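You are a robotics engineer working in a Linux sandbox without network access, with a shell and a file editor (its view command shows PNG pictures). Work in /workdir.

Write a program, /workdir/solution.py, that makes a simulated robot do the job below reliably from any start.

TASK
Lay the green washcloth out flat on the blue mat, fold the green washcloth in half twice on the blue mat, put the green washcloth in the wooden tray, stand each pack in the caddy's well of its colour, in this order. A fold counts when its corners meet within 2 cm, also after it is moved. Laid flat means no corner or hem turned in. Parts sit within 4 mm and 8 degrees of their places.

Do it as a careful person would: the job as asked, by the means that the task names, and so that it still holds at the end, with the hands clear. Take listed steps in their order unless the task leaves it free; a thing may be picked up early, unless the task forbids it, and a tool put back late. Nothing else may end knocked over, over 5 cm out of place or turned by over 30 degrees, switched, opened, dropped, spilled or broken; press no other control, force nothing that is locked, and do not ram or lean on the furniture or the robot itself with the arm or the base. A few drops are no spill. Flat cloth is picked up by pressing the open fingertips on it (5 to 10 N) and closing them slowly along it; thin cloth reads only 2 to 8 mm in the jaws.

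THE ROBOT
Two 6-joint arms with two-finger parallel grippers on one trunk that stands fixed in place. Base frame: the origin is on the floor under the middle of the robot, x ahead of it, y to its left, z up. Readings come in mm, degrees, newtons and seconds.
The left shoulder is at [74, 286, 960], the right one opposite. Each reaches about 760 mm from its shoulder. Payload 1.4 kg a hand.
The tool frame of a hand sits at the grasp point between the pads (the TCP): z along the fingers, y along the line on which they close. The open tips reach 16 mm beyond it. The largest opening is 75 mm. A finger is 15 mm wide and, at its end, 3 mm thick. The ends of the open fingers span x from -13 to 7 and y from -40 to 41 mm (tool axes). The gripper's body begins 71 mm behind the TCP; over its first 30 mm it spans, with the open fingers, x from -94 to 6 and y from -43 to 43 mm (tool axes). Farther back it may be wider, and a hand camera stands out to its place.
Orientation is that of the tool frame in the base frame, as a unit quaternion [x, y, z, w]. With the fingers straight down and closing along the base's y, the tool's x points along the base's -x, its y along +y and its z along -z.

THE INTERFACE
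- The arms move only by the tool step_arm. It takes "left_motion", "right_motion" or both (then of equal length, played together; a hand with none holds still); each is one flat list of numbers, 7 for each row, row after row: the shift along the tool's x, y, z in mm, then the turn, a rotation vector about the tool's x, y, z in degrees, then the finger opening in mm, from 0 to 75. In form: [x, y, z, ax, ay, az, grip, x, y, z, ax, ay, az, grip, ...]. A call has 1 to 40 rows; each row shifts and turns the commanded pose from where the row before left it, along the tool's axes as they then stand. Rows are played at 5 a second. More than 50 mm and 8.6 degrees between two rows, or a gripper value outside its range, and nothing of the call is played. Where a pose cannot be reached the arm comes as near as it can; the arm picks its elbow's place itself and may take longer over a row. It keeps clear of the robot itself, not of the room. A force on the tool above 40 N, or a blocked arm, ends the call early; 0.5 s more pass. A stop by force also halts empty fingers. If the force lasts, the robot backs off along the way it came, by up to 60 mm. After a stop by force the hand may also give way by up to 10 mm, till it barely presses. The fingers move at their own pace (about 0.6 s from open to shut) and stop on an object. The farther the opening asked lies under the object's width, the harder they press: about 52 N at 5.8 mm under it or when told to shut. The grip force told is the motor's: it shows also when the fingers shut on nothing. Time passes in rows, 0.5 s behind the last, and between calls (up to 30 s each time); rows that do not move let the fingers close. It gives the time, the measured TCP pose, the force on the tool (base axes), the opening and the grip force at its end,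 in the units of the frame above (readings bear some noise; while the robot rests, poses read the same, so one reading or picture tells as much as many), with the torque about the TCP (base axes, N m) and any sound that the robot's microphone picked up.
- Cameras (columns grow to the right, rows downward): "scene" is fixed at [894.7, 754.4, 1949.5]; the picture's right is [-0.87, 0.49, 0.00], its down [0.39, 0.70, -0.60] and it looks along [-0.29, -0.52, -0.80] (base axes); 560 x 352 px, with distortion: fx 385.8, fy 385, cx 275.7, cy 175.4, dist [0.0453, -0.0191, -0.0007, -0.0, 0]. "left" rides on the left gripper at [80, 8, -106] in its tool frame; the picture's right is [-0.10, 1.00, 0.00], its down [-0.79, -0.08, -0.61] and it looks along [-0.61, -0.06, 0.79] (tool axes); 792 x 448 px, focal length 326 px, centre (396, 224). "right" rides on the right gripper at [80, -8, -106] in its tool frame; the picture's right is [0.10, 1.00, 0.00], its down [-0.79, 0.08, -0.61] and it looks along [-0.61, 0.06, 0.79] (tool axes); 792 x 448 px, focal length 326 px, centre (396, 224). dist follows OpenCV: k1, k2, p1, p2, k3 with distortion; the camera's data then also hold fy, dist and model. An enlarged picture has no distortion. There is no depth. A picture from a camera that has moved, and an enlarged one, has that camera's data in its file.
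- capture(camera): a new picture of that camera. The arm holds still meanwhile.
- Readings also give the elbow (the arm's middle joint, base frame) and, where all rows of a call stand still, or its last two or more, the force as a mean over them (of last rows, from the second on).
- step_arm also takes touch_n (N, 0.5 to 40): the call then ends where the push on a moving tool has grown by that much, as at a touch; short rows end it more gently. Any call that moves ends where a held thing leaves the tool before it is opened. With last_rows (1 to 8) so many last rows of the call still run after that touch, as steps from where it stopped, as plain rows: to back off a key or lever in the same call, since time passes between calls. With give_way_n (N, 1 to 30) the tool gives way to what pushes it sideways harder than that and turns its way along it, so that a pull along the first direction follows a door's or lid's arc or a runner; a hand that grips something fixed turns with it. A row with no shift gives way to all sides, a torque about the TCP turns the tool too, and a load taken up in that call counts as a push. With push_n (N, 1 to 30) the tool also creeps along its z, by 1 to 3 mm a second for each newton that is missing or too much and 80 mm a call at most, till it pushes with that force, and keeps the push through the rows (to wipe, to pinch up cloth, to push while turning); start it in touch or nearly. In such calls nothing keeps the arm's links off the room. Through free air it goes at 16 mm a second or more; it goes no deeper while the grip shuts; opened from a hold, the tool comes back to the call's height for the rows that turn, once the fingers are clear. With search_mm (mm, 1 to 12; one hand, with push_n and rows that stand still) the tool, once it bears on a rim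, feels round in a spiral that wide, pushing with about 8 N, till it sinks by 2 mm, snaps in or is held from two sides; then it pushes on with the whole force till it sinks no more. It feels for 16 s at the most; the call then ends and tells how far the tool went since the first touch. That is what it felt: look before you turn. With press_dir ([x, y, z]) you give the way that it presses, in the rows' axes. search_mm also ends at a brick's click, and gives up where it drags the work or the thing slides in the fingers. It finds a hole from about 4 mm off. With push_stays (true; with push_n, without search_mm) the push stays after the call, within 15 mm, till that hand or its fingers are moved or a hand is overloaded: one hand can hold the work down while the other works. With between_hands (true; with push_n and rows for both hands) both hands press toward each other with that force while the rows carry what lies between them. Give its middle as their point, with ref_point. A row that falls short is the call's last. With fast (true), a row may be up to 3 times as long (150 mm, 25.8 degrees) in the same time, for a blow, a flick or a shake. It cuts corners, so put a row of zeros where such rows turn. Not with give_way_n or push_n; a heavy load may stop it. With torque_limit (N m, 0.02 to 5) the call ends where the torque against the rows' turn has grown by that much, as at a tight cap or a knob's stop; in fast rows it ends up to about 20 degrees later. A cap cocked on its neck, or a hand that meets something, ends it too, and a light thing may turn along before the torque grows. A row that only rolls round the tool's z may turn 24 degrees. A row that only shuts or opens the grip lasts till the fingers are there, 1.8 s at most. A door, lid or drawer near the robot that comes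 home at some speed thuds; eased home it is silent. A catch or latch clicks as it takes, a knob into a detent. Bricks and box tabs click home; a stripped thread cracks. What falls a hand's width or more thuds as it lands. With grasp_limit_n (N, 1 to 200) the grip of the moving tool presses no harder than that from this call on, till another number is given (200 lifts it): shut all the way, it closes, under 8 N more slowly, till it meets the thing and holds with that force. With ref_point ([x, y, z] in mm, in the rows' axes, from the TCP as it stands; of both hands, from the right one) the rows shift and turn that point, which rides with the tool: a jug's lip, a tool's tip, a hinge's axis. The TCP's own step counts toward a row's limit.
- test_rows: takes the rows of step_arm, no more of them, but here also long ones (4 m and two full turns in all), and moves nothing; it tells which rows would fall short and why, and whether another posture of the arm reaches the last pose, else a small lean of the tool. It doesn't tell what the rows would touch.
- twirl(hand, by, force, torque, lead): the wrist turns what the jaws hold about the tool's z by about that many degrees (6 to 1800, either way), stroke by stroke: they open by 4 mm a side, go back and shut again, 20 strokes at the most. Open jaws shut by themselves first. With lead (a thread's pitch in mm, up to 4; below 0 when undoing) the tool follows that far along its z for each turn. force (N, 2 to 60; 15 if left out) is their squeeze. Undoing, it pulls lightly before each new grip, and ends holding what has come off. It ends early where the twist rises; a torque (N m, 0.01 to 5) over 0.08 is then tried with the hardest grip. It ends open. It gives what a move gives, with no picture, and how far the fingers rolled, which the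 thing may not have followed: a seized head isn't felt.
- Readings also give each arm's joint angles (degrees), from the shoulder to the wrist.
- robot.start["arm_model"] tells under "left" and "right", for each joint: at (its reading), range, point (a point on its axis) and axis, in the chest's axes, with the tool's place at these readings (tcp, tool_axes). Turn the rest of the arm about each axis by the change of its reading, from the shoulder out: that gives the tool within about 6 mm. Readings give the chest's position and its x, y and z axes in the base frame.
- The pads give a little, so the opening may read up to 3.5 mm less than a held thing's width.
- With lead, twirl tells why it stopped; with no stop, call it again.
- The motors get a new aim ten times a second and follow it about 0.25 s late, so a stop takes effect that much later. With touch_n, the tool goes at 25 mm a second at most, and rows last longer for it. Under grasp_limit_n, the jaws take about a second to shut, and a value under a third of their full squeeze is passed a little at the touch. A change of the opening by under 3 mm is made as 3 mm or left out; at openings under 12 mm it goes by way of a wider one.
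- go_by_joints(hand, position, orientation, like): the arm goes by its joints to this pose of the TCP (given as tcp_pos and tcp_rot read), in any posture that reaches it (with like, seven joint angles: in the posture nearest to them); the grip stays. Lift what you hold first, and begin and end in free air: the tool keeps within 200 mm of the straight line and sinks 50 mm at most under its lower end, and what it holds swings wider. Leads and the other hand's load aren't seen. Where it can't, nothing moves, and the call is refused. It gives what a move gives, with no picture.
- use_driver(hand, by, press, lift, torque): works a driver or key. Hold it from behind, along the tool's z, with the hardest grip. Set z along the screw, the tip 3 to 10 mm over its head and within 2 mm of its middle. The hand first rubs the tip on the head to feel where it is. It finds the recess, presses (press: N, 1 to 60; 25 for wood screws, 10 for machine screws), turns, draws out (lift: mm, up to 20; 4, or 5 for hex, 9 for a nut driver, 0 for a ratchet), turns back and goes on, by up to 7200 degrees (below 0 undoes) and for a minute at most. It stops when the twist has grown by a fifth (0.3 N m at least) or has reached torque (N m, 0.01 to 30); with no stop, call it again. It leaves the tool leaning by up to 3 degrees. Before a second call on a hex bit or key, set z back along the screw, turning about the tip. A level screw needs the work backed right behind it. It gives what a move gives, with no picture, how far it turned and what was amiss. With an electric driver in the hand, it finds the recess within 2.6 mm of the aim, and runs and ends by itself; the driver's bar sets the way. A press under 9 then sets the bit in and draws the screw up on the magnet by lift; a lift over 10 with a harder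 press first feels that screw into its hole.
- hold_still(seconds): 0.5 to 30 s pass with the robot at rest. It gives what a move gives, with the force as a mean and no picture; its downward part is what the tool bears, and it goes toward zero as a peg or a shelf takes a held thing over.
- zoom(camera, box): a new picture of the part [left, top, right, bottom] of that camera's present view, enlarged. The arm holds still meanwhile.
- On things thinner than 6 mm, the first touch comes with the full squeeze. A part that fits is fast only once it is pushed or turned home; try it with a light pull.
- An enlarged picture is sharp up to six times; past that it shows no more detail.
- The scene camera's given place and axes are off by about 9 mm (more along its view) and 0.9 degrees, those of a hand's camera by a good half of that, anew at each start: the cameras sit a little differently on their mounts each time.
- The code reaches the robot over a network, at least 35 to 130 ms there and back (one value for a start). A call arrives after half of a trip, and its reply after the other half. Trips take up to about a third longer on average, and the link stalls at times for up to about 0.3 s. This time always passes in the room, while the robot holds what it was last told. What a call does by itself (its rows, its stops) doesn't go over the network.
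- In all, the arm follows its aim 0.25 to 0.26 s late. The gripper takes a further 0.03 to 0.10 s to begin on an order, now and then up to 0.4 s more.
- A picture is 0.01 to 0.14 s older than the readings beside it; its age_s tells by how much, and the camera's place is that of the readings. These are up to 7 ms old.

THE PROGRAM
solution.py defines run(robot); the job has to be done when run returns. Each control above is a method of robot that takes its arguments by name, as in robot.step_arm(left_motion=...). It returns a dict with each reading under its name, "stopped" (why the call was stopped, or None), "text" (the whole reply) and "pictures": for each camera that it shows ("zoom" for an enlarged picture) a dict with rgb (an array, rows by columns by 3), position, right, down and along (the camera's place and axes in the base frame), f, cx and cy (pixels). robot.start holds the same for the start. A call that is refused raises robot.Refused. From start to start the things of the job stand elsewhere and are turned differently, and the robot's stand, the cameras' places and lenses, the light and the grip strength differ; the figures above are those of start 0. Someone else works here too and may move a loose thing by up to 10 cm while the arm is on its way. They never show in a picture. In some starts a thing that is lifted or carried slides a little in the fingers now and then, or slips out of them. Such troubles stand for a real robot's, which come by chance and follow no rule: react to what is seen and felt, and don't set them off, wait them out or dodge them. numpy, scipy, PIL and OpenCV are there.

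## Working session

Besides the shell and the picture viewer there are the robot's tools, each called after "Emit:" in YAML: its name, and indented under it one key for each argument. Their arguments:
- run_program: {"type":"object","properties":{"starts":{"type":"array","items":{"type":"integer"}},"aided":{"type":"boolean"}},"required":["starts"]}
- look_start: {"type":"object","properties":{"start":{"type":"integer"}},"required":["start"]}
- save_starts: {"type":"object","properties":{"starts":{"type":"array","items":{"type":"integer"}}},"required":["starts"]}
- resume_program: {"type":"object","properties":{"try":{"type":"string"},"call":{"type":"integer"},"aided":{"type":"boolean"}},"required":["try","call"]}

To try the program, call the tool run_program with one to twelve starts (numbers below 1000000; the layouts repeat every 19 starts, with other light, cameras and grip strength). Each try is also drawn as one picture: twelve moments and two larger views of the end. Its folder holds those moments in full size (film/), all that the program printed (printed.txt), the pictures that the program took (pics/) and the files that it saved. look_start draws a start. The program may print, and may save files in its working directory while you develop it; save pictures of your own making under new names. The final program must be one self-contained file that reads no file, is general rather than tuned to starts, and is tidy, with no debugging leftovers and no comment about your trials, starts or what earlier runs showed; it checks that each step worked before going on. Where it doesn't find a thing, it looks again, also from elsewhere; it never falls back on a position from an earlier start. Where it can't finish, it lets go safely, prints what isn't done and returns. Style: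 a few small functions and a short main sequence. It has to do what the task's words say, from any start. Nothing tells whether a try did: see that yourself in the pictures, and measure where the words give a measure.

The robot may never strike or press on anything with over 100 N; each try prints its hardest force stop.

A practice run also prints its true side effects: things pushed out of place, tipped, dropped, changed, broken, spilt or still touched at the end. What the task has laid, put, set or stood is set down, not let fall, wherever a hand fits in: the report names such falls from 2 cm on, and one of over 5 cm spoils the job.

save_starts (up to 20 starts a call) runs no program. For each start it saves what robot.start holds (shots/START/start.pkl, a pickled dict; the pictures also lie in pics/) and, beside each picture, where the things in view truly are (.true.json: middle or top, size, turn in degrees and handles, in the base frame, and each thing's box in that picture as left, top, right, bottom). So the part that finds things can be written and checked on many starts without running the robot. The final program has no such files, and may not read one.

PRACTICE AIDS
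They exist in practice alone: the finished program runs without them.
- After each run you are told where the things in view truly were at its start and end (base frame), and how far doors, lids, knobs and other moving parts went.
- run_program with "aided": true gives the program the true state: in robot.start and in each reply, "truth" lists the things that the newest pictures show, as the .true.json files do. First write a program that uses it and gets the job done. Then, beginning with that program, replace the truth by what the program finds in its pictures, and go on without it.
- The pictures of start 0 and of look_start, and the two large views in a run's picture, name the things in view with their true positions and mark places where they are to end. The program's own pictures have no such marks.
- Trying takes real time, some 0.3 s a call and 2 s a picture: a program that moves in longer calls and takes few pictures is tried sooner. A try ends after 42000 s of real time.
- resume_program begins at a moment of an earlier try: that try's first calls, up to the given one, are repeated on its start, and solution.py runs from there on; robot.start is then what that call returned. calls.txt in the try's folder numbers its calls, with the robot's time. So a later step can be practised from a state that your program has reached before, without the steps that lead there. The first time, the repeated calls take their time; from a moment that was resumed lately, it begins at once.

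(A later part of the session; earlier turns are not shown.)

```bash
cd /workdir && cat src/a_core.py src/i_main.py
```

```text
"""Flatten, fold and put away a washcloth, then stand six packs in the wells of their colour.

Lengths are in mm and angles in degrees. A pose is a pair (position, rotation matrix) in the base frame.
"""
import itertools

import cv2
import numpy as np
from scipy.ndimage import map_coordinates, minimum_filter1d
from scipy.optimize import least_squares
from scipy.spatial import cKDTree
from scipy.spatial.transform import Rotation

# ---------------------------------------------------------------- the robot and the things

JOINT_RANGE = np.array([[-148, 173], [-88, 118], [28, 175], [-88, 88], [2, 178], [-118, 118]], float)
UPPER_ARM, FOREARM, WRIST, HAND = 264.0, np.array([-60.0, 0, 245]), 74.0, np.array([44.0, 0, 166.3])
JOINT_LAG = np.array([0.26, 0.8, 0.7, 0.5, 0.4, 0.43])    # how far friction keeps a joint behind its aim
JOINT_PLAY = np.array([0.07, 0.0, 0.04, 0.0, 0.05, 0.0])
# An arm's errors: joint zeros (6), base shift (3), camera shift (3), camera turn (3), base lean (2).
USUAL_ERRORS = np.array([0, 0.9, -0.3] + [0] * 13 + [-0.8])
ERROR_SPREAD = np.array([0.4, 0.6, 0.6, 3, 3, 3, 10, 7, 8, 4, 4, 5, 0.5, 0.5, 0.5, 0.3, 0.3])
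TIP = np.array([0.0, 0, 16])                              # the fingers' end, in the tool frame
TABLE = 740.0
MAT_TOP, MAT_SIZE = TABLE + 1, np.array([416.0, 376.0])
UP = np.array([0, 0, 1.0])
PICTURE = np.array([792, 448])


class GiveUp(Exception):
    """A step could not be done."""


# ---------------------------------------------------------------- geometry

def turn(axis, degrees):
    c, s = np.cos(np.radians(degrees)), np.sin(np.radians(degrees))
    return np.array({'x': [[1, 0, 0], [0, c, -s], [0, s, c]],
                     'y': [[c, 0, s], [0, 1, 0], [-s, 0, c]],
                     'z': [[c, -s, 0], [s, c, 0], [0, 0, 1]]}[axis])


def facing(yaw, tilt=0.0):
    """The hand with level jaws, its fingers leaning by tilt from straight down toward the heading yaw."""
    return turn('z', yaw) @ turn('y', 180 - tilt)


def rotvec(matrix):
    return Rotation.from_matrix(matrix).as_rotvec(degrees=True)


def rotmat(vector):
    return Rotation.from_rotvec(vector, degrees=True).as_matrix()


def norm(v):
    return np.linalg.norm(v, axis=-1)


def unit(v):
    return v / (np.linalg.norm(v, axis=-1, keepdims=True) + 1e-12)


def heading(v):
    return np.degrees(np.arctan2(v[1], v[0]))


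def toward(degrees):
    return np.array([np.cos(np.radians(degrees)), np.sin(np.radians(degrees))])


def wrap(degrees, period=360):
    return (degrees + period / 2) % period - period / 2


def at(xy, z):
    return np.array([xy[0], xy[1], z], float)


def shifted(pose, shift):
    return pose[0] + shift, pose[1]


def between(a, b, part):
    return a[0] + (b[0] - a[0]) * part, a[1] @ rotmat(rotvec(a[1].T @ b[1]) * part)


def rows_between(a, b, shift, angle):
    return int(np.ceil(max(norm(b[0] - a[0]) / shift, norm(rotvec(a[1].T @ b[1])) / angle, 1) - 1e-6))


def within_range(q):
    return np.clip(q, JOINT_RANGE[:, 0] + 0.5, JOINT_RANGE[:, 1] - 0.5)


def rectangle(centre, size, yaw):
    corners = np.array([[-1, -1], [1, -1], [1, 1], [-1, 1]]) * np.asarray(size) / 2
    return np.asarray(centre)[:2] + corners @ turn('z', yaw)[:2, :2].T


# ---------------------------------------------------------------- one arm

class Arm:
    """An arm's kinematics, with the errors that lie between its readings and where it truly is."""

    def __init__(self, name):
        self.name, self.side = name, 1 if name == 'left' else -1
        self.base = np.array([60.0, 300.0 * self.side, 960.0])
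        self.errors = USUAL_ERRORS
        self.way = np.zeros(6)          # the way that each joint last turned
        self.lag, self.droop = JOINT_LAG, np.zeros(6)
        along, right = unit(np.array([-0.6095, -0.0605 * self.side, 0.7905])), [-0.0975 * self.side, 0.9952, 0]
        down = unit(np.cross(along, right))
        self.mount = np.array([80.0, 8 * self.side, -106]), np.array([np.cross(down, along), down, along]).T
        self.sightings, self.fingers, self.misses = [], [], []
        self.stopped = False
        self.joints = self.sent = self.aim = self.grip = self.width = self.force = self.lens = None

    def links(self, q):
        """Shoulder, elbow and the two wrist points, then the tool's pose."""
        R = turn('z', -self.side * q[0])
        points = [self.base + R[:, 0] * 20]
        for angle, link in zip(q[1:4], (UP * UPPER_ARM, FOREARM, UP * WRIST)):
            R = R @ turn('y', angle)
            points.append(points[-1] + R @ link)
        R = R @ turn('x', -self.side * (q[4] - 90)) @ turn('z', -self.side * q[5])
        return points, (points[-1] + R @ HAND, R)

    def forward(self, q):
        return self.links(q)[1]

    def inverse(self, pose):
        wrist = pose[0] - pose[1] @ HAND - self.base
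        azimuth = heading(wrist)
        R = turn('z', -azimuth) @ pose[1]
        pitch = heading([R[2, 2], R[0, 2]]) % 360
        R = turn('y', -pitch) @ R
        swing = heading([R[2, 2], -R[1, 2]])
        roll = heading((turn('x', -swing) @ R)[:, 0])
        span = np.array([wrist[2], norm(wrist[:2]) - 20]) - WRIST * toward(pitch)
        fore = norm(FOREARM)
        cosine = (span @ span - UPPER_ARM ** 2 - fore ** 2) / (2 * UPPER_ARM * fore)
        bend = np.degrees(np.arccos(np.clip(cosine, -1, 1)))
        shoulder = heading(span) - heading([UPPER_ARM, 0] + fore * toward(bend))
        elbow = bend + heading([FOREARM[2], -FOREARM[0]])
        return np.array([-self.side * azimuth, shoulder, elbow, pitch - shoulder - elbow,
                         90 - self.side * swing, -self.side * roll])

    def wrist_motor(self, pose):
        """Points round the end of the motor that stands out of the wrist."""
        (_, _, upper, wrist), _ = self.links(self.inverse(pose))
        along, side = unit(wrist - upper), at(toward(self.bearing(wrist) + 90), 0)
        return wrist + 90 * np.cross(along, side) + 31 * toward(np.arange(0, 360, 45)).T @ [along, side]

    def sag(self, q):
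        """How far the weight of the hand bends the elbow and the wrist."""
        points, (p, R) = self.links(q)
        out = toward(-self.side * q[0])
        hand = (p + R @ [-35, 0, -90])[:2] @ out
        elbow, wrist = points[1][:2] @ out, points[2][:2] @ out
        return np.array([0, 0, 0.002 * (hand - elbow) + 0.0025 * (wrist - elbow), 0.003 * (hand - wrist), 0, 0])

    def true_pose(self, q, way, errors):
        p, R = self.forward(q + errors[:6] + self.sag(q) - JOINT_PLAY * way)
        lean = turn('x', errors[15]) @ turn('y', errors[16])
        return self.base + errors[6:9] + lean @ (p - self.base), lean @ R

    def camera_mount(self, errors):
        return self.mount[0] + errors[9:12], rotmat(errors[12:15]) @ self.mount[1]

    def camera_pose(self, pose, errors=None):
        place, axes = self.camera_mount(self.errors if errors is None else errors)
        return pose[0] + pose[1] @ place, pose[1] @ axes

    def readings_for(self, pose):
        lean = turn('x', self.errors[15]) @ turn('y', self.errors[16])
        q = self.inverse((self.base + (pose[0] - self.base - self.errors[6:9]) @ lean, lean.T @ pose[1]))
        return q - self.errors[:6] - self.sag(q)

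    def reaches(self, pose, margin=3.0):
        q = self.readings_for(pose)
        return bool(np.all((q > JOINT_RANGE[:, 0] + margin) & (q < JOINT_RANGE[:, 1] - margin)))

    def leaned(self, pose):
        """The pose, leaned outward about the fingertips by as little as brings it within reach."""
        tip = pose[0] + pose[1] @ TIP
        axis = at(toward(self.bearing(tip) - 90), 0)
        for angle in np.arange(0, 70, 0.5):
            R = rotmat(axis * angle) @ pose[1]
            if self.reaches((tip - R @ TIP, R), 2):
                return tip - R @ TIP, R
        raise GiveUp(f'a place is out of the {self.name} hand\'s reach')

    def bearing(self, point):
        return heading(np.asarray(point)[:2] - self.base[:2])

    @property
    def pose(self):
        return self.true_pose(self.joints, self.way, self.errors)

    @property
    def tip(self):
        p, R = self.pose
        return p + R @ TIP

    def read(self, reply):
        read = np.array(reply[self.name + '_tcp_pos']), Rotation.from_quat(reply[self.name + '_tcp_rot']).as_matrix()
        told = np.delete(np.array(reply[self.name + '_joint angles'], float), 2)
        self.joints = least_squares(lambda q: np.r_[self.forward(q)[0] - read[0], (q - told) * 2], told).x
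        self.width, self.force = reply[self.name + '_gripper_width'], np.array(reply[self.name + '_force'])

    def forget_command(self):
        self.sent, self.aim = self.joints.copy(), self.pose

    def row_to(self, q):
        (p0, R0), (p1, R1) = self.forward(self.sent), self.forward(q)
        self.sent = q
        return [*(R0.T @ (p1 - p0)), *rotvec(R0.T @ R1), self.grip]


# ---------------------------------------------------------------- pictures

class View:
    """A picture together with the pose of its camera."""

    def __init__(self, picture, pose=None):
        self.rgb = np.ascontiguousarray(picture['rgb'])
        self.hsv = cv2.cvtColor(cv2.GaussianBlur(self.rgb, (0, 0), 0.8), cv2.COLOR_RGB2HSV)
        self.focal = np.array([picture['f'], picture.get('fy', picture['f'])])
        self.centre = np.array([picture['cx'], picture['cy']]) - 0.5
        self.place, self.axes = pose or (np.array(picture['position']),
                                         np.array([picture['right'], picture['down'], picture['along']]).T)

    def rays(self, pixels):
        """Directions in the camera's own axes."""
        flat = (np.asarray(pixels, float) - self.centre) / self.focal
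        return np.concatenate([flat, np.ones(flat.shape[:-1] + (1,))], -1)

    def on_level(self, pixels, z):
        rays = self.rays(pixels) @ self.axes.T
        return self.place + rays * ((z - self.place[2]) / np.minimum(rays[..., 2:], -1e-3))

    def pixels(self, points):
        local = (np.asarray(points, float) - self.place) @ self.axes
        return local[..., :2] / np.maximum(local[..., 2:], 1e-3) * self.focal + self.centre

    def inside(self, pixels, margin=0):
        return np.all((pixels >= margin) & (pixels <= np.array(self.rgb.shape[1::-1]) - 1 - margin), -1)

    def coloured(self, hue, spread, saturation, value=35):
        off = np.abs(wrap(self.hsv[..., 0].astype(float) - hue, 180))
        return (off <= spread) & (self.hsv[..., 1] >= saturation) & (self.hsv[..., 2] >= value)


def sample(image, pixels):
    return map_coordinates(image.astype(np.float32), [pixels[..., 1], pixels[..., 0]], order=1, mode='nearest')


def morph(mask, operation, size):
    disc = cv2.getStructuringElement(cv2.MORPH_ELLIPSE, (size, size))
    return cv2.morphologyEx(mask.astype(np.uint8), operation, disc) > 0


def outlines(mask, least_area):
    """The outer contours of a mask's blobs, the largest first."""
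    found, _ = cv2.findContours(mask.astype(np.uint8), cv2.RETR_EXTERNAL, cv2.CHAIN_APPROX_NONE)
    return [c[:, 0].astype(float) for c in sorted(found, key=cv2.contourArea, reverse=True)
            if cv2.contourArea(c) >= least_area]


def sharpen_outline(outline, image, reach=4.0):
    """Move each point of an outline to where the image falls most steeply outward; also gives the normals."""
    along = unit(np.roll(outline, -4, 0) - np.roll(outline, 4, 0))
    normals = np.c_[-along[:, 1], along[:, 0]]
    steps = np.arange(-reach, reach + 0.1, 0.25)
    fall = -np.gradient(sample(image, outline[:, None] + normals[:, None] * steps[:, None]), axis=1)
    weight = np.clip(fall - 0.5 * fall.max(1, keepdims=True), 0, None) + 1e-9
    return outline + normals * ((weight @ steps) / weight.sum(1))[:, None], normals


# ---------------------------------------------------------------- moving

class Rig:
    """Both arms, moved in true poses."""

    def __init__(self, robot):
        self.robot = robot
        self.left, self.right = self.arms = Arm('left'), Arm('right')
        for arm in self.arms:
            arm.read(robot.start)
            arm.forget_command()
            arm.grip = min(75.0, arm.width)
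            arm.lens = {key: robot.start['pictures'][arm.name][key] for key in ('f', 'cx', 'cy')}
        self.mat = None     # x, y and yaw
        self.wall = self.tray = None

    def other(self, arm):
        return self.right if arm is self.left else self.left

    def wall_room(self, arm, pose, width):
        points = np.concatenate([*hand_points(pose, width), arm.wrist_motor(pose)])
        return np.inf if self.wall is None else self.wall.distance(points).min()

    def play(self, rows, **options):
        """Play rows; tells whether all of them ran as given."""
        for first in range(0, len(next(iter(rows.values()))), 40):
            motions = {arm.name + '_motion': [float(x) for row in part[first:first + 40] for x in row]
                       for arm, part in rows.items()}
            self.reply = self.robot.step_arm(**motions, **options)
            for arm in self.arms:
                arm.read(self.reply)
            astray = [arm for arm in rows if first + 40 >= len(rows[arm]) and not options
                      and rows_between(arm.forward(arm.sent), arm.forward(arm.joints), 35, 8) > 1]
            if self.reply['stopped'] or 'short' in self.reply['text'] or astray:
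                for arm in rows:
                    arm.forget_command()
                    arm.stopped = True
                return False
        return True

    def follow(self, paths, rest=0, grip=None, **options):
        """Play one row for each set of joint readings, aiming ahead of each joint by its friction.

        Given a grip, the jaws go evenly to that opening on the way.
        """
        goals = {}
        for arm, path in paths.items():
            goals[arm], last = [], arm.readings_for(arm.aim)
            for q in map(within_range, path):
                arm.way = np.clip(arm.way + (q - last) / 0.1, -1, 1)
                goals[arm].append(within_range(q + arm.droop + (arm.lag + JOINT_PLAY) * arm.way))
                last = q
            goals[arm] += ([goals[arm][-1]] + [within_range(last + arm.droop + JOINT_PLAY * arm.way)] * rest)[:rest]
            arm.aim = arm.true_pose(last, 0, arm.errors)
        rows = {arm: [] for arm in paths}
        for done, step in enumerate(zip(*goals.values())):
            parts = max(rows_between(arm.forward(arm.sent), arm.forward(q), 46, 8) for arm, q in zip(goals, step))
            for arm, q in zip(goals, step):
                if grip is not None:
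                    arm.grip = grip + (arm.grip - grip) * (1 - 1 / max(1, len(paths[arm]) - done))
                rows[arm] += [arm.row_to(q) for q in np.linspace(arm.sent, q, parts + (parts > 1) + 1)[1:]]
        return self.play(rows, **options)

    def move(self, routes, step=25.0, rest=0, **options):
        """Take hands along straight lines through their lists of poses, in step with each other."""
        paths = {arm: [] for arm in routes}
        last = {arm: arm.aim for arm in routes}
        for poses in zip(*routes.values()):
            goal = dict(zip(routes, poses))
            count = max(rows_between(last[arm], goal[arm], step, 5.5) for arm in routes)
            for arm in routes:
                paths[arm] += [arm.readings_for(arm.leaned(between(last[arm], goal[arm], (k + 1) / count)))
                               for k in range(count)]
            last = goal
        return self.follow(paths, rest, **options)

    def swing(self, goals, step=36.0, rest=2):
        """Take hands to poses by turning their joints evenly, without dipping or nearing the wall on the way."""
        for arm in goals:
            self.renew_command(arm)
            arm.lag, arm.droop = JOINT_LAG, np.zeros(6)
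        ends = {arm: (arm.readings_for(arm.aim), arm.readings_for(arm.leaned(pose))) for arm, pose in goals.items()}
        count = 1
        for arm, (a, b) in ends.items():
            poses = [arm.forward(q) for q in np.linspace(a, b, 11)]
            for (p0, R0), (p1, R1) in zip(poses, poses[1:]):
                count = max(count, 10 * norm(p1 - p0) / step, 10 * norm(rotvec(R0.T @ R1)) / 5.5)
        paths = {}
        for arm, (a, b) in ends.items():
            path = np.linspace(a, b, int(np.ceil(count)) + 1)
            poses = [arm.true_pose(q, 0, arm.errors) for q in path]
            room = np.array([[0, min(25, self.wall_room(arm, pose, arm.grip)), pose[0][2]] for pose in poses])
            lacks = np.maximum(0, np.linspace(room[0], room[-1], len(room)) - room)
            paths[arm] = [q if norm(lack) < 1 else arm.readings_for(arm.leaned(shifted(pose, lack)))
                          for q, pose, lack in zip(path, poses, lacks)][1:]
        return self.follow(paths, rest)

    def renew_command(self, arm):
        """After a stop the robot's own commanded pose is unknown: set it anew."""
        if arm.stopped:
            p, R = arm.forward(arm.sent)
            try:
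                arm.read(self.robot.go_by_joints(hand=arm.name, position=p.tolist(),
                                                 orientation=Rotation.from_matrix(R).as_quat().tolist()))
                arm.stopped = False
            except self.robot.Refused:
                pass

    def settle(self, arms, within=1.5, tries=4):
        """Nudge the joints until the fingertips are where they were aimed, learning their friction and load."""
        for _ in range(tries):
            off = [arm for arm in arms if norm(arm.tip - arm.aim[0] - arm.aim[1] @ TIP) > within]
            if not off:
                return True
            rows = {}
            for arm in off:
                miss = np.clip(arm.readings_for(arm.aim) + JOINT_PLAY * arm.way - arm.joints, -0.8, 0.8)
                arm.droop = np.clip(arm.droop + 0.45 * miss * arm.way ** 2, -1, 1)
                arm.lag = np.clip(arm.lag + 0.45 * miss * arm.way, 0.3 * JOINT_LAG, 1.8 * JOINT_LAG)
                push = np.clip(miss / 0.12, -1, 1) ** 3
                arm.way = np.where(np.abs(push) > 0.5, np.sign(miss), arm.way)
                goal = arm.readings_for(arm.aim) + arm.droop + JOINT_PLAY * arm.way
                rows[arm] = [arm.row_to(within_range(q)) for q in [goal + arm.lag * push] * 3 + [goal]]
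            self.play(rows)
        return False

    def set_grip(self, arms, width, rows=1, **options):
        """Bring the jaws to an opening, evenly over so many rows."""
        steps = {arm: np.linspace(arm.grip, width, rows + 1)[1:] for arm in arms}
        for arm in arms:
            arm.grip = width
        sway = 0.6 * (-1) ** np.arange(rows + rows % 2)     # rows that do not move would each wait for the fingers
        return self.play({arm: [[x, 0, 0, 0, 0, 0, w] for x, w in zip([*sway, 0], [*steps[arm], width, width])]
                          for arm in arms}, **options)

    def look(self, arm, box=None):
        if box is None:
            picture = self.robot.capture(camera=arm.name)['pictures'][arm.name]
        else:
            picture = self.robot.zoom(camera=arm.name, box=[int(x) for x in box])['pictures']['zoom']
        view = View(picture, arm.camera_pose(arm.pose))
        view.arm, view.joints, view.way, view.width = arm, arm.joints.copy(), arm.way.copy(), arm.width
        return view


# ---------------------------------------------------------------- the job

def stand_down(rig):
    """Set down on the mat whatever a hand still holds, and take both hands out of the way."""
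    for arm in rig.arms:
        if holds(arm) and rig.mat is not None:
            above = at(on_mat(rig, np.array([400, 100 * arm.side]), 100), PACKS_TOP + 90), arm.aim[1]
            rig.move({arm: [lifted(arm, arm.aim, above[0][2])]}, 18)
            rig.swing({arm: above}, 25)
            rig.move({arm: [(at(above[0], TABLE + 25), above[1])]}, 10, touch_n=8)
            let_go(rig, [arm], min(75.0, arm.width + 25))
        rig.move({arm: [lifted(arm, arm.aim, PACKS_TOP + 50)]}, 18)
        rig.swing({arm: parked(arm)})


def run(robot):
    rig = Rig(robot)
    undone = ['fold the washcloth and put it in the tray', 'stand the packs in their wells']
    try:
        views = calibrate(rig)
        find_wall(rig, views)
        see_tray(rig, views)
        put_cloth_away(rig)
        undone.pop(0)
        stand_packs(rig)
        print('All done.')
    except (GiveUp, robot.Refused) as trouble:
        print(f'Not done: {"; ".join(undone)} ({trouble}).')
    stand_down(rig)
```

```bash
cd /workdir && cat src/c_room.py src/c_sight.py src/d_pinch.py
```

```text
# ---------------------------------------------------------------- keeping clear

class Block:
    """An upright box with rounded edges that stands on the table; a cylinder has no size, only a radius."""

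    def __init__(self, centre, top, size=(0, 0), yaw=0.0, radius=0.0):
        self.centre, self.top, self.radius = np.array(centre[:2], float), top, radius
        self.size, self.yaw = np.array(size, float), yaw

    def distance(self, points):
        out = np.abs((points[..., :2] - self.centre) @ turn('z', self.yaw)[:2, :2]) - self.size / 2
        side = norm(np.maximum(out, 0)) + np.minimum(out.max(-1), 0) - self.radius
        above = points[..., 2] - self.top
        return np.where((side > 0) & (above > 0), np.hypot(side, above), np.maximum(side, above))


TRUNK = [Block((-338, 0), 855, (1000, 850)), Block((60, 300), 1026, radius=64), Block((60, -300), 1026, radius=64)]


def box_points(xs, ys, zs, step=14):
    axes = [np.linspace(a, b, int(np.ceil(abs(b - a) / step)) + 1) for a, b in (xs, ys, zs)]
    return np.array(list(itertools.product(*axes)))


def hand_shape(width, shapes={}):
    """Points of the fingers and of the rest of the hand, in the tool frame."""
    half = int(np.ceil(width / 2))
    if half not in shapes:
        finger = np.concatenate([box_points((back, 7), (half, half + thick), (z, z), 9) for z, back, thick in
                                 ((16, -7, 3), (5, -12, 4), (-8, -17, 7), (-22, -23, 11), (-36, -32, 15), (-50, -42, 19))])
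        wide = max(45, half + 24)
        body = np.concatenate([box_points((-94, 7), (-wide, wide), (-62, -62)), box_points((-94, 7), (-wide, wide), (-90, -90), 25),
                               box_points((-78, -10), (-34, 34), (-200, -115), 34), box_points((-10, 76), (0, 0), (-122, -122)),
                               box_points((72, 102), (-22, 22), (-130, -98), 16)])
        shapes[half] = np.concatenate([finger, finger * [1, -1, 1]]), body
    return shapes[half]


def hand_points(pose, width):
    return [pose[0] + part @ pose[1].T for part in hand_shape(width)]


def clearance(pose, width, blocks):
    """The least distance from a hand to the blocks, and from all but its fingers to the table; none near the trunk."""
    fingers, body = hand_points(pose, width)
    points = np.concatenate([fingers, body])
    needed = np.where((points - pose[0]) @ pose[1][:, 0] > 10, 6, 23)      # the camera may come closer
    if any((block.distance(points) < needed).any() for block in TRUNK):
        return -100.0
    return min([body[:, 2].min() - TABLE] + [block.distance(points).min() for block in blocks])


def tip_pose(point, z, R):
    """The pose that has the fingertips over a point, their lowest corner at the height z."""
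    return at(point, z + 6.5 * abs(R[2, 0])) - R @ TIP, R


def leaning(arm, point, heights, yaw, least=0, most=80, roll=0):
    """The most upright hand of this heading and roll that reaches the point at all the heights; None if none does."""
    away = 1 if abs(wrap(yaw - arm.bearing(point))) <= 90 else -1
    for tilt in range(least, most + 1, 3):
        R = turn('z', yaw) @ turn('x', roll) @ facing(0, away * tilt)
        if all(arm.reaches(tip_pose(point, z, R)) for z in heights):
            return R
    return None


def tilt_of(R):
    return np.degrees(np.arccos(np.clip(-R[2, 2], -1, 1)))


def yaw_of(R):
    return heading(R[:, 1]) - 90


def hand_poses(arm, point, heights, yaw, blocks, width, slack=60, period=360):
    """Hand orientations that work at a point, as (cost, R): the nearer the heading and the more upright, the cheaper."""
    found = []
    for flip, off in itertools.product(range(0, 360, period), range(-slack, slack + 1, 15)):
        R = leaning(arm, point, heights, yaw + flip + off)
        if R is not None and all(clearance(tip_pose(point, z, R), width, blocks) > 9 for z in heights):
            roll = abs(wrap(yaw_of(R) - arm.bearing(point)))
            found.append((abs(off) + 0.6 * tilt_of(R) + 0.3 * max(0, roll - 60), R))
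    return sorted(found, key=lambda item: item[0])


# ---------------------------------------------------------------- looking at the table

def covered_by(view, parts, margin):
    """The pixels within the hulls of sets of points."""
    mask = np.zeros(view.rgb.shape[:2], np.uint8)
    for part in parts:
        cv2.fillConvexPoly(mask, cv2.convexHull(np.clip(view.pixels(part), -9000, 9000).astype(np.int32)), 1)
    return morph(mask, cv2.MORPH_DILATE, 2 * margin + 1)


def hidden_by_hand(view, margin=6):
    """The pixels that the camera's own hand may cover."""
    if not hasattr(view, 'arm'):
        return np.zeros(view.rgb.shape[:2], bool)
    place, axes = view.arm.camera_mount(view.arm.errors)
    fingers, body = hand_shape(view.width)
    parts = (*np.split(fingers, 2), body[body[:, 2] > -95])
    return covered_by(view, [view.place + (part - place) @ axes @ view.axes.T for part in parts], margin)


def find_wall(rig, views):
    """The pale blue wall on the robot's right stands where the table's warm colour ends."""
    grid = level_grid(rig.mat[:2] + [-120, -800], rig.mat[:2] + [300, -200], 4.0, TABLE)
    warmth = []
    for view in views:
        red, blue = (sample(view.rgb[..., k], view.pixels(grid)) + 1 for k in (0, 2))
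        warmth.append(np.ma.array(np.log(red / blue), mask=~seen_on(view, ~hidden_by_hand(view), grid)))
    profile = np.ma.median(np.ma.concatenate(warmth), 0)
    cool, warm = np.percentile(profile.compressed(), [15, 85])
    gain = np.cumsum((profile - 0.65 * cool - 0.35 * warm).filled(0))
    rig.wall = Block([0, grid[0, gain.argmin(), 1] - 1000], 3000, (4000, 2000))


def viewpoint(rig, arm, point, yaw, distance):
    """A steep view of a point from a heading, with the point clear of the fingers; None if out of reach."""
    for tilt, nearer in itertools.product((0, 5, -5, 10, -10, 15, -15, 20, -20, 25, 30, 35), (1, 0.88)):
        R = facing(yaw, tilt)
        pose = point - facing(yaw, tilt + 22)[:, 2] * distance * nearer - R @ arm.mount[0], R
        if (arm.reaches(pose, 5) and pose[0][0] > 190 and pose[0][2] > 900 and arm.side * pose[0][1] > -60
                and clearance(pose, 0, []) > 40 and rig.wall_room(arm, pose, 0) > 40):
            return pose
    return None


def viewpoints(rig, arm, point, count, distance):
    """Views of a point from headings that lie far apart, the nearest to the hand first."""
    found = [viewpoint(rig, arm, point, arm.bearing(point) + off, distance) for off in range(-75, 76, 15)]
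    found = [pose for pose in found if pose]
    found = [pose for pose in found if tilt_of(pose[1]) < min(tilt_of(R) for _, R in found) + 16]
    picks = np.linspace(0, len(found) - 1, count) if count > 1 else [(len(found) - 1) / 2]
    found = [found[k] for k in np.unique(np.round(picks).astype(int))] if found else []
    turns = [norm(arm.readings_for(pose) - arm.joints) for pose in found]
    return found[::-1] if turns and turns[-1] < turns[0] else found


def survey(rig, arm, point, count=2, distance=470.0):
    views, arm.grip = [], 0.0
    for pose in viewpoints(rig, arm, point, count, distance):
        rig.swing({arm: pose})
        views.append(rig.look(arm))
    return views


def blank_view(arm, pose, width=0.0):
    view = View({'rgb': np.zeros((*PICTURE[::-1], 3), np.uint8), **arm.lens}, arm.camera_pose(pose))
    view.arm, view.width = arm, width
    return view


def close_look(rig, arm, points):
    """An enlarged picture that holds the points, or the plain one where they fill it."""
    pixels = blank_view(arm, arm.pose).pixels(points)
    low, high = pixels.min(0), pixels.max(0)
    size = PICTURE * np.clip(((high - low) / PICTURE).max(), 1 / 6, 1)
    corner = np.clip((low + high - size) / 2, 0, PICTURE - size)
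    return rig.look(arm, None if size[0] > 0.7 * PICTURE[0] else [*corner, *(corner + size)])


def climb(score, start, steps, rounds=4):
    """The parameters near the start that score best, by ever finer grids; score takes rows of parameters."""
    pattern = np.array(list(itertools.product((0, -1, 1, -2, 2)[:5 if len(start) < 4 else 3], repeat=len(start))))
    best, steps = np.array(start, float), np.array(steps, float)
    for _ in range(rounds):
        scores = score(best + pattern * steps)
        best, steps = best + pattern[scores.argmax()] * steps, steps * (0.5 if len(start) < 4 else 0.7)
    return best, scores.max()


# ---------------------------------------------------------------- handling the cloth

HOVER = TABLE + 75
PINCH_HEIGHTS = (TABLE - 5, HOVER)
NARROW, ONE_HELD = 30, 5.3      # an opening that takes only a stack's top layer, and the most that one layer reads


def on_mat(rig, ideal, size):
    """The place nearest to the ideal one where a rectangle of this size lies well within the mat."""
    axes, room = turn('z', rig.mat[2])[:2, :2], (MAT_SIZE - size) / 2 - 12
    return rig.mat[:2] + axes @ np.clip((ideal - rig.mat[:2]) @ axes, -room, room)


def cloth_blocks(rig):
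    """What the hands keep clear of while they work on the cloth: the packs' side of the table and the tray's walls."""
    walls = [Block(rig.tray.centre + (TRAY / 2 - 3) * toward(rig.tray.yaw + k), TRAY_TOP, (6, TRAY), rig.tray.yaw + k)
             for k in range(0, 360, 90)]
    return [Block(rig.mat[:2] + 485 * toward(rig.mat[2] - 90), 855, (1500, 600), rig.mat[2])] + walls


def holds(arm):
    return arm.grip == 0 and arm.width > 0.9


def softness(arm, point):
    """By how many mm an arm yields to a newton from below."""
    return np.clip((norm(point - arm.base[:2]) / 330) ** 1.6, 0.5, 1.6)


def press(rig, spots, layers):
    """Lower the fingertips onto so many layers until each hand presses with about 7 N; gives the heights aimed at."""
    heights = {arm: MAT_TOP + 2.5 * layers - 5 * softness(arm, p) for arm, (p, _) in spots.items()}
    for _ in range(4):
        rig.move({arm: [tip_pose(p, heights[arm], R)] for arm, (p, R) in spots.items()}, 7)
        if all(arm.force[2] > 6.2 for arm in spots):
            break
        for arm, (p, _) in spots.items():
            heights[arm] -= np.clip((7.5 - arm.force[2]) * softness(arm, p), 0, 4)
    return heights


def hover(rig, spots, width):
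    """Bring open hands over their spots, each given as (point, orientation); an idle hand is parked first."""
    for arm in rig.arms:
        if arm not in spots and norm(arm.aim[0] - parked(arm)[0]) > 30:
            rig.swing({arm: parked(arm)})
        arm.grip = width if arm in spots else arm.grip
    return rig.swing({arm: tip_pose(p, HOVER, R) for arm, (p, R) in spots.items()})


def work_jaws(rig, arms, width, rows, still=None):
    """Open or shut the jaws slowly; given a point, the finger nearer to it stays in its place."""
    if still is None:
        return rig.set_grip(arms, width, rows)
    ends = {}
    for arm in arms:
        jaws = arm.aim[1][:, 1] * np.sign(arm.aim[1][:2, 1] @ (still - arm.tip[:2]))
        ends[arm] = [shifted(arm.aim, jaws * (arm.width - max(width, 5)) / 2)]
    travel = max(norm(end[0] - arm.aim[0]) for arm, (end,) in ends.items())
    return rig.move(ends, travel / rows + 0.01, rest=1, grip=width)


def pinch(rig, spots, still=None, layers=1):
    """Press the open fingertips on the cloth, close them slowly and ease off; tells whether all hands hold."""
    rig.move({arm: [tip_pose(p, TABLE + 28, R)] for arm, (p, R) in spots.items()}, 20, rest=2)
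    rig.settle(spots, 2.0, 1)
    press(rig, spots, layers)
    if not work_jaws(rig, spots, 0, 12, still):
        rig.set_grip(spots, 0, rows=2)
    rig.move({arm: [tip_pose(arm.tip, TABLE + 14, R)] for arm, (_, R) in spots.items()}, 8)
    return all(holds(arm) for arm in spots)


def let_go(rig, arms, width=30.0, still=None):
    work_jaws(rig, arms, width, 4, still)
    rig.move({arm: [shifted(arm.aim, UP * 25), shifted(arm.aim, UP * max(30, HOVER + 35 - arm.tip[2]))] for arm in arms}, 15)


def pinch_top(rig, spots, still=None):
    """Pinch a stack's top layer alone, wider where a hand misses it and narrower where it catches more."""
    widths, arms = dict.fromkeys(spots, NARROW), list(spots)
    for change in (5, 4, 3, 3, 0):
        pinch(rig, spots, still, 3)
        spots = {arm: spot for arm, spot in spots.items() if not holds(arm) or arm.width > ONE_HELD}
        if not spots or not change:
            return all(holds(arm) for arm in arms)
        for arm in spots:
            widths[arm] += -change if holds(arm) else change
            let_go(rig, [arm], widths[arm], still)


def slip_out(rig, arm, width):
    """Open a leaning hand without pressing its lower finger down, and draw it back along its fingers."""
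    jaws = arm.aim[1][:, 1]
    arm.grip = width
    rig.move({arm: [shifted(arm.aim, jaws * np.clip(3 * jaws[2], -1, 1) * (width - arm.width) / 2)]}, 4, rest=2)
    back = -35 * arm.aim[1][:, 2]
    rig.move({arm: [shifted(arm.aim, back * [1.3, 1.3, 1]), shifted(arm.aim, back + UP * 60)]}, 12)


def set_down(rig, arms):
    """After a miss or a slip: take the empty hands away, and lay down what the others still hold."""
    for arm in sorted(arms, key=holds):
        if holds(arm) and arm.tip[2] > TABLE + 35:
            spot = on_mat(rig, np.array([350, 130 * arm.side]), 100)
            rig.swing({arm: tip_pose(spot, TABLE + 20, facing(arm.bearing(spot)))}, 22)
        let_go(rig, [arm], max(30.0, arm.grip))
        rig.swing({arm: parked(arm)})
    return False


def carry_hem(rig, span, way, stops, step=25.0, rest=1):
    """Carry a hem with both hands, so far apart, through stops given as its (middle, yaw, height over the table)."""
    routes = {arm: [] for arm in rig.arms}
    try:
        for arm, (middle, yaw, height) in itertools.product(rig.arms, stops):
            point, R = middle + arm.side * span / 2 * toward(yaw + 90), facing(yaw - 10 * arm.side * way)
            lean = tilt_of(arm.leaned(tip_pose(point, TABLE + height, R))[1])     # lifts the cloth's edge, and so all of it
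            routes[arm].append(tip_pose(point, TABLE + height - 1.4 * lean * np.clip(height / 200 - 0.2, 0, 1), R))
        return rig.move(routes, step, rest) and all(holds(arm) for arm in rig.arms)
    except GiveUp:
        return False


def slide(rig, cloth, goal, turned):
    """Press the open fingertips on the cloth, and slide it to a goal while turning it by so many degrees."""
    plans, long = [], turn('z', cloth.yaw)[:2, cloth.size.argmax()] * cloth.size.max()
    for arm, along, off in itertools.product(rig.arms, (0, -0.14, 0.14, -0.27, 0.27), range(-60, 61, 15)):
        ends = cloth.centre + along * long, goal + along * turn('z', turned)[:2, :2] @ long
        yaw = arm.bearing(cloth.centre) + off - turned / 2
        Rs = [leaning(arm, point, PINCH_HEIGHTS, yaw + part * turned, most=48) for part, point in enumerate(ends)]
        if all(R is not None and clearance(tip_pose(point, TABLE, R), 70, cloth_blocks(rig)) > 9 for point, R in zip(ends, Rs)):
            plans.append((max(map(tilt_of, Rs)) + 80 * abs(along) + 0.1 * abs(off), arm, ends, Rs))
    if not plans:
        return False
    _, arm, ends, Rs = min(plans, key=lambda plan: plan[0])
    hover(rig, {arm: (ends[0], Rs[0])}, 70)
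    height = press(rig, {arm: (ends[0], Rs[0])}, 2)[arm]
    last = tip_pose(ends[1], height + 7 * (softness(arm, ends[0]) - softness(arm, ends[1])), Rs[1])
    rig.move({arm: [last]}, 10, rest=1)
    rig.move({arm: [shifted(last, UP * 25), shifted(last, UP * 100)]}, 15)
    return True
```

```bash
cd /workdir && cat src/e_clothsight.py
```

```text
# ---------------------------------------------------------------- seeing the cloth and the tray

CLOTH, TRAY, TRAY_TOP, TRAY_FLOOR = 254.0, 205.0, TABLE + 40, TABLE + 5
ONE_LAYER, TWO_LAYERS, FOUR_LAYERS = (TABLE + 4,), (TABLE + 7,), (TABLE + 6, TABLE + 16)    # heights of the outline


def is_cloth(view):
    red, green, blue = cv2.split(cv2.GaussianBlur(view.rgb, (0, 0), 0.8).astype(float))
    return green - np.maximum(red, blue) > 0.15 * green + 2


def is_tray(view):
    red, _, blue = cv2.split(cv2.GaussianBlur(view.rgb, (0, 0), 1.0) + 1.0)
    warmth = np.log(red / blue)
    warmth -= np.median(np.r_[0, warmth[is_wood(view)]])
    return morph(morph((warmth > 0.21) & (warmth < 0.7) & view.coloured(26, 16, 20), cv2.MORPH_CLOSE, 5), cv2.MORPH_OPEN, 5)


class Shape:
    """An outline on the table, counter-clockwise, with the smallest rectangle round it."""

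    def __init__(self, outline, levels, unseen):
        self.levels, self.unseen = levels, unseen
        self.area = cv2.contourArea(outline.astype(np.float32), oriented=True)
        outline, self.area = outline[::1 if self.area > 0 else -1], abs(self.area)
        run = np.r_[0, np.cumsum(norm(np.diff(outline, axis=0)))]
        self.outline = np.array([np.interp(np.arange(0, run[-1], 2.0), run, part) for part in outline.T]).T
        centre, size, yaw = cv2.minAreaRect(self.outline.astype(np.float32))
        self.centre, self.yaw = np.array(centre), wrap(yaw, 90)
        self.size = np.array(size if abs(wrap(yaw, 180)) < 45 else size[::-1])
        self.box = rectangle(self.centre, self.size, self.yaw)      # near right, far right, far left, near left

    def angles(self, reach):
        """The inner angle at each point, between the chords to the points so many mm before and after it."""
        before, after = (np.roll(self.outline, k * reach // 2, 0) - self.outline for k in (1, -1))
        return (heading(before.T) - heading(after.T)) % 360

    def corners(self):
        """The outline's corners in their order, as (index, the way inward, how unlike a cloth's own corner it is)."""
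        fine, wide = self.angles(10), self.angles(28)
        both, found = fine + wide, []
        for k in np.nonzero((both == minimum_filter1d(both, 21, mode='wrap')) & (wide < 132))[0]:
            flanks = self.outline[[k - 17, (k + 17) % len(both)]] - self.outline[k]
            found.append((k, unit(unit(flanks).sum(0)), max(0, fine[k] - 100) + abs(wide[k] - 85)))
        return found

    def tip(self, outward):
        return self.outline[(self.outline @ toward(outward)).argmax()]

    def squared(self, outward):
        """The corner of the box round that part of the outline which lies farthest in a heading from the shape's own."""
        axes, signs = turn('z', self.yaw)[:2, :2], np.sign(toward(outward))
        part = self.outline[norm(self.outline - self.tip(self.yaw + outward)) < 40]
        return axes @ (signs * (part @ axes * signs).max(0))

    def tips(self):
        """The outline's points that lie farthest toward the box's corners."""
        return np.array([self.tip(self.yaw + angle) for angle in (-135, -45, 45, 135)])

    def fills(self, low, high, slack):
        """Whether it is a rectangle with sides in these ranges, whose corners lack no more than the slack."""
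        lacking = max(norm(self.outline - corner).min() for corner in self.box)
        return bool(np.all((self.size > low) & (self.size < high)) and lacking < slack and not len(self.unseen))


def shapes(rig, views, is_thing, levels):
    """The things of one colour to the left of the packs, the largest first; each part is taken from the best picture."""
    step, layers = 2.0, []
    grids = np.array([level_grid(rig.mat[:2] - [330, 200], rig.mat[:2] + [420, 660], step, z) for z in levels])
    for view in views:
        thing = is_thing(view)
        shown = seen_on(view, ~hidden_by_hand(view, 18) | thing & ~hidden_by_hand(view, 0), grids).all(0)
        layers.append((shown, shown * sample(thing, view.pixels(grids)).min(0)))
    known, cover = np.zeros(grids.shape[1:3], bool), np.zeros(grids.shape[1:3])
    for shown, thing in sorted(layers, key=lambda layer: -layer[1].sum()):
        known, cover = known | shown, np.where(known, cover, thing)
    cover, found = cv2.GaussianBlur(cover, (0, 0), 0.6), []
    for cells in outlines(cover > 0.5, 4000 / step ** 2):
        cut = sample(morph(~known, cv2.MORPH_DILATE, 5), cells) > 0.5
        outline = grids[0, 0, 0, :2] + step * sharpen_outline(cells, cover, 2.0)[0][:, ::-1]
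        found.append(Shape(outline, levels, outline[cut & (cut.sum() > 3)]))
    return found


def best_view(rig, arm, points):
    """The pose from which a camera sees most of the points past shut or open fingers, from as steeply as may be."""
    view, opened = (blank_view(arm, parked(arm), width) for width in (0, 75))
    free, (place, axes) = ~hidden_by_hand(view, 18) | ~hidden_by_hand(opened, 18), arm.camera_mount(arm.errors)
    middle, options = (points.min(0) + points.max(0)) / 2, []
    for off, tilt, ahead, aside in itertools.product(range(-90, 91, 30), range(-30, 41, 10), (22, 28, 34), (-18, 0, 18)):
        R = facing(arm.bearing(middle) + off, tilt)
        ray, view.axes = R @ turn('y', -ahead) @ turn('x', aside)[:, 2], R @ axes
        for height in (280, 320, 360, 400, 440) if ray[2] < -0.5 else ():
            view.place = middle + ray * height / ray[2]
            pixels = view.pixels(points)
            columns, rows = pixels[view.inside(pixels, 6)].astype(int).T
            cost = np.degrees(np.arccos(-ray[2])) + 0.02 * height + 0.04 * abs(off) + 0.1 * abs(aside)
            options.append((cost - 160 * free[rows, columns].sum() / len(points), (view.place - R @ place, R)))
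    for _, pose in sorted(options, key=lambda option: option[0]):
        if pose[0][0] > 225 and arm.side * pose[0][1] > -90 and arm.reaches(pose, 5) and clearance(pose, 75, []) > 40:
            return pose
    raise GiveUp('a part of the table cannot be looked at')


def side_view(rig, arm, point, azimuth, rise, blocks):
    """The handiest pose from which a camera sees a point from a heading and so many degrees above it; None if there is none."""
    view = blank_view(arm, parked(arm))
    free, (place, axes), options = ~hidden_by_hand(view, 45), arm.camera_mount(arm.errors), []
    for distance, off, tilt in itertools.product(range(160, 401, 40), range(-105, 106, 15), range(0, 57, 8)):
        view.place = point + distance * at(toward(azimuth) * toward(rise)[0], toward(rise)[1])
        R = facing(arm.bearing(view.place) + off, tilt)
        view.axes = R @ axes
        pixel = view.pixels(point)
        if view.inside(pixel, 50) and free[int(pixel[1]), int(pixel[0])]:
            options.append((distance + abs(off) / 2 + tilt / 2, (view.place - R @ place, R)))
    for _, pose in sorted(options, key=lambda option: option[0]):
        if (pose[0] + pose[1] @ TIP)[2] > TABLE + 60 and arm.reaches(pose, 5) and clearance(pose, 0, blocks) > 20:
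            return pose
    return None


def ring(centre, radius, z):
    return np.array([at(centre + radius * toward(angle), z) for angle in range(0, 360, 10)])


def see(rig, find, places, radius):
    """Look at places in turn until find gives a shape, and then from as many sides as it takes to see all of it."""
    arm, views, places = rig.left, [], list(places)
    wanted = ring(places.pop(0), radius, TABLE)
    for _ in range(len(places) + 4):
        arm.grip = 0.0
        rig.swing({arm: best_view(rig, arm, wanted), rig.right: parked(rig.right)})
        for width in (0, 75):
            if width:
                rig.set_grip([arm], width, rows=4)
            views.append(rig.look(arm))
            shape = find(views)
            if shape is not None and not len(shape.unseen):
                return shape
        if shape is not None:
            wanted = np.concatenate([ring(point, 45, TABLE)[::6] for point in shape.unseen[::1 + len(shape.unseen) // 12]]
                                    + [ring(shape.centre, shape.size.mean() / 2, TABLE)])
        elif places:
            wanted = ring(places.pop(0), radius, TABLE)
    return shape


def table_places(rig):
    return [rig.mat[:2] + offset for offset in ([0, 0], [-60, 340], [200, 300], [80, 520])]


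def see_cloth(rig, levels=ONE_LAYER):
    def find(views):
        return next(iter(shapes(rig, views, is_cloth, levels)), None)

    rough = find([View(rig.robot.capture(camera='scene')['pictures']['scene'])])
    places = table_places(rig) if rough is None else [rough.centre] + table_places(rig)
    cloth = see(rig, find, places, 190 if rough is None else min(190, norm(rough.size) / 2 + 20))
    if cloth is None:
        raise GiveUp('the washcloth was not found')
    return cloth


def fit_tray(shape):
    """How much of the tray's square an outline follows at best, and that square."""
    def score(fits):
        out = np.array([np.abs((shape.outline - fit[:2]) @ turn('z', fit[2])[:2, :2]).max(1) for fit in fits]) - TRAY / 2
        return np.sum(1 / (1 + (out / 5) ** 2), 1) / (2 * TRAY)

    fit, share = max((climb(score, [*shape.centre, shape.yaw + off], [12, 12, 4], 5) for off in (-20, 0, 20)),
                     key=lambda fit: fit[1])
    return share, Shape(rectangle(fit[:2], (TRAY, TRAY), fit[2])[[0, 1, 2, 3, 0]], shape.levels, shape.unseen[:0])


def tray_in(rig, views):
    """The tray's square, or else a brown shape that is not all seen and may be a part of it."""
    found = [shape for shape in shapes(rig, views, is_tray, (TABLE + 3, TRAY_TOP - 2)) if shape.size.max() < 1.7 * TRAY]
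    share, square = max(map(fit_tray, found), key=lambda fit: fit[0], default=(0, None))
    return square if share > 0.66 else next((shape for shape in found if len(shape.unseen)), None)


def see_tray(rig, views=()):
    rough = tray_in(rig, views) or rig.tray
    places = ([rough.centre] if rough else []) + table_places(rig)[::-1]
    tray = see(rig, lambda views: tray_in(rig, views), places, 165)
    if tray is None or len(tray.unseen):
        raise GiveUp('the wooden tray was not found')
    rig.tray = tray


def cloth_edges(view, z):
    """Where a picture's green edges lie if they are at the height z, and which of its pixels are free of the hand."""
    free = ~hidden_by_hand(view, 12)
    edges = np.concatenate([np.zeros((0, 2))] + outlines(is_cloth(view), 300))
    return view.on_level(edges[view.inside(edges, 2) & (sample(free, edges) > 0.5)], z)[:, :2], free


def free_corner(view, outward, near, radius):
    """The tip of the square corner that sticks out farthest in a heading, near a point; None if there is none."""
    edges, _ = cloth_edges(view, ONE_LAYER[0])
    edges = edges[norm(edges - near[:2]) < radius]
    if len(edges) < 50:
        return None
    tip = edges[(edges @ toward(outward)).argmax()]
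    flanks = edges[np.abs(norm(edges - tip) - 15) < 3] - tip
    sides = wrap(heading(flanks.T) - outward + 180)
    if not (sides > 0).any() or not (sides < 0).any() or not 72 < sides.max() - sides.min() < 108:
        return None
    return tip


def realign(cloth, view, point, radius, guess=np.zeros(3)):
    """How the outline near a point must shift and turn to lie on the edges that a picture shows; None if it won't."""
    edges, free = cloth_edges(view, cloth.levels[0])
    near = cloth.outline[norm(cloth.outline - point) < radius]
    near = near[seen_on(view, free, np.c_[near, np.full(len(near), cloth.levels[0])])] - point
    if len(edges) < 20 or len(near) < 12:
        return None
    tree = cKDTree(edges)

    def score(fits):
        moved = np.array([near @ turn('z', fit[2])[:2, :2].T + fit[:2] for fit in fits])
        gaps = tree.query(point + moved, distance_upper_bound=40)[0]
        return np.mean(1 / (1 + (gaps / 3) ** 2), 1) - norm((fits - guess) * [0.002, 0.002, 0.004])

    fit, agreement = climb(score, guess, [7, 7, 2], 6)
    return fit if agreement > 0.42 else None
```

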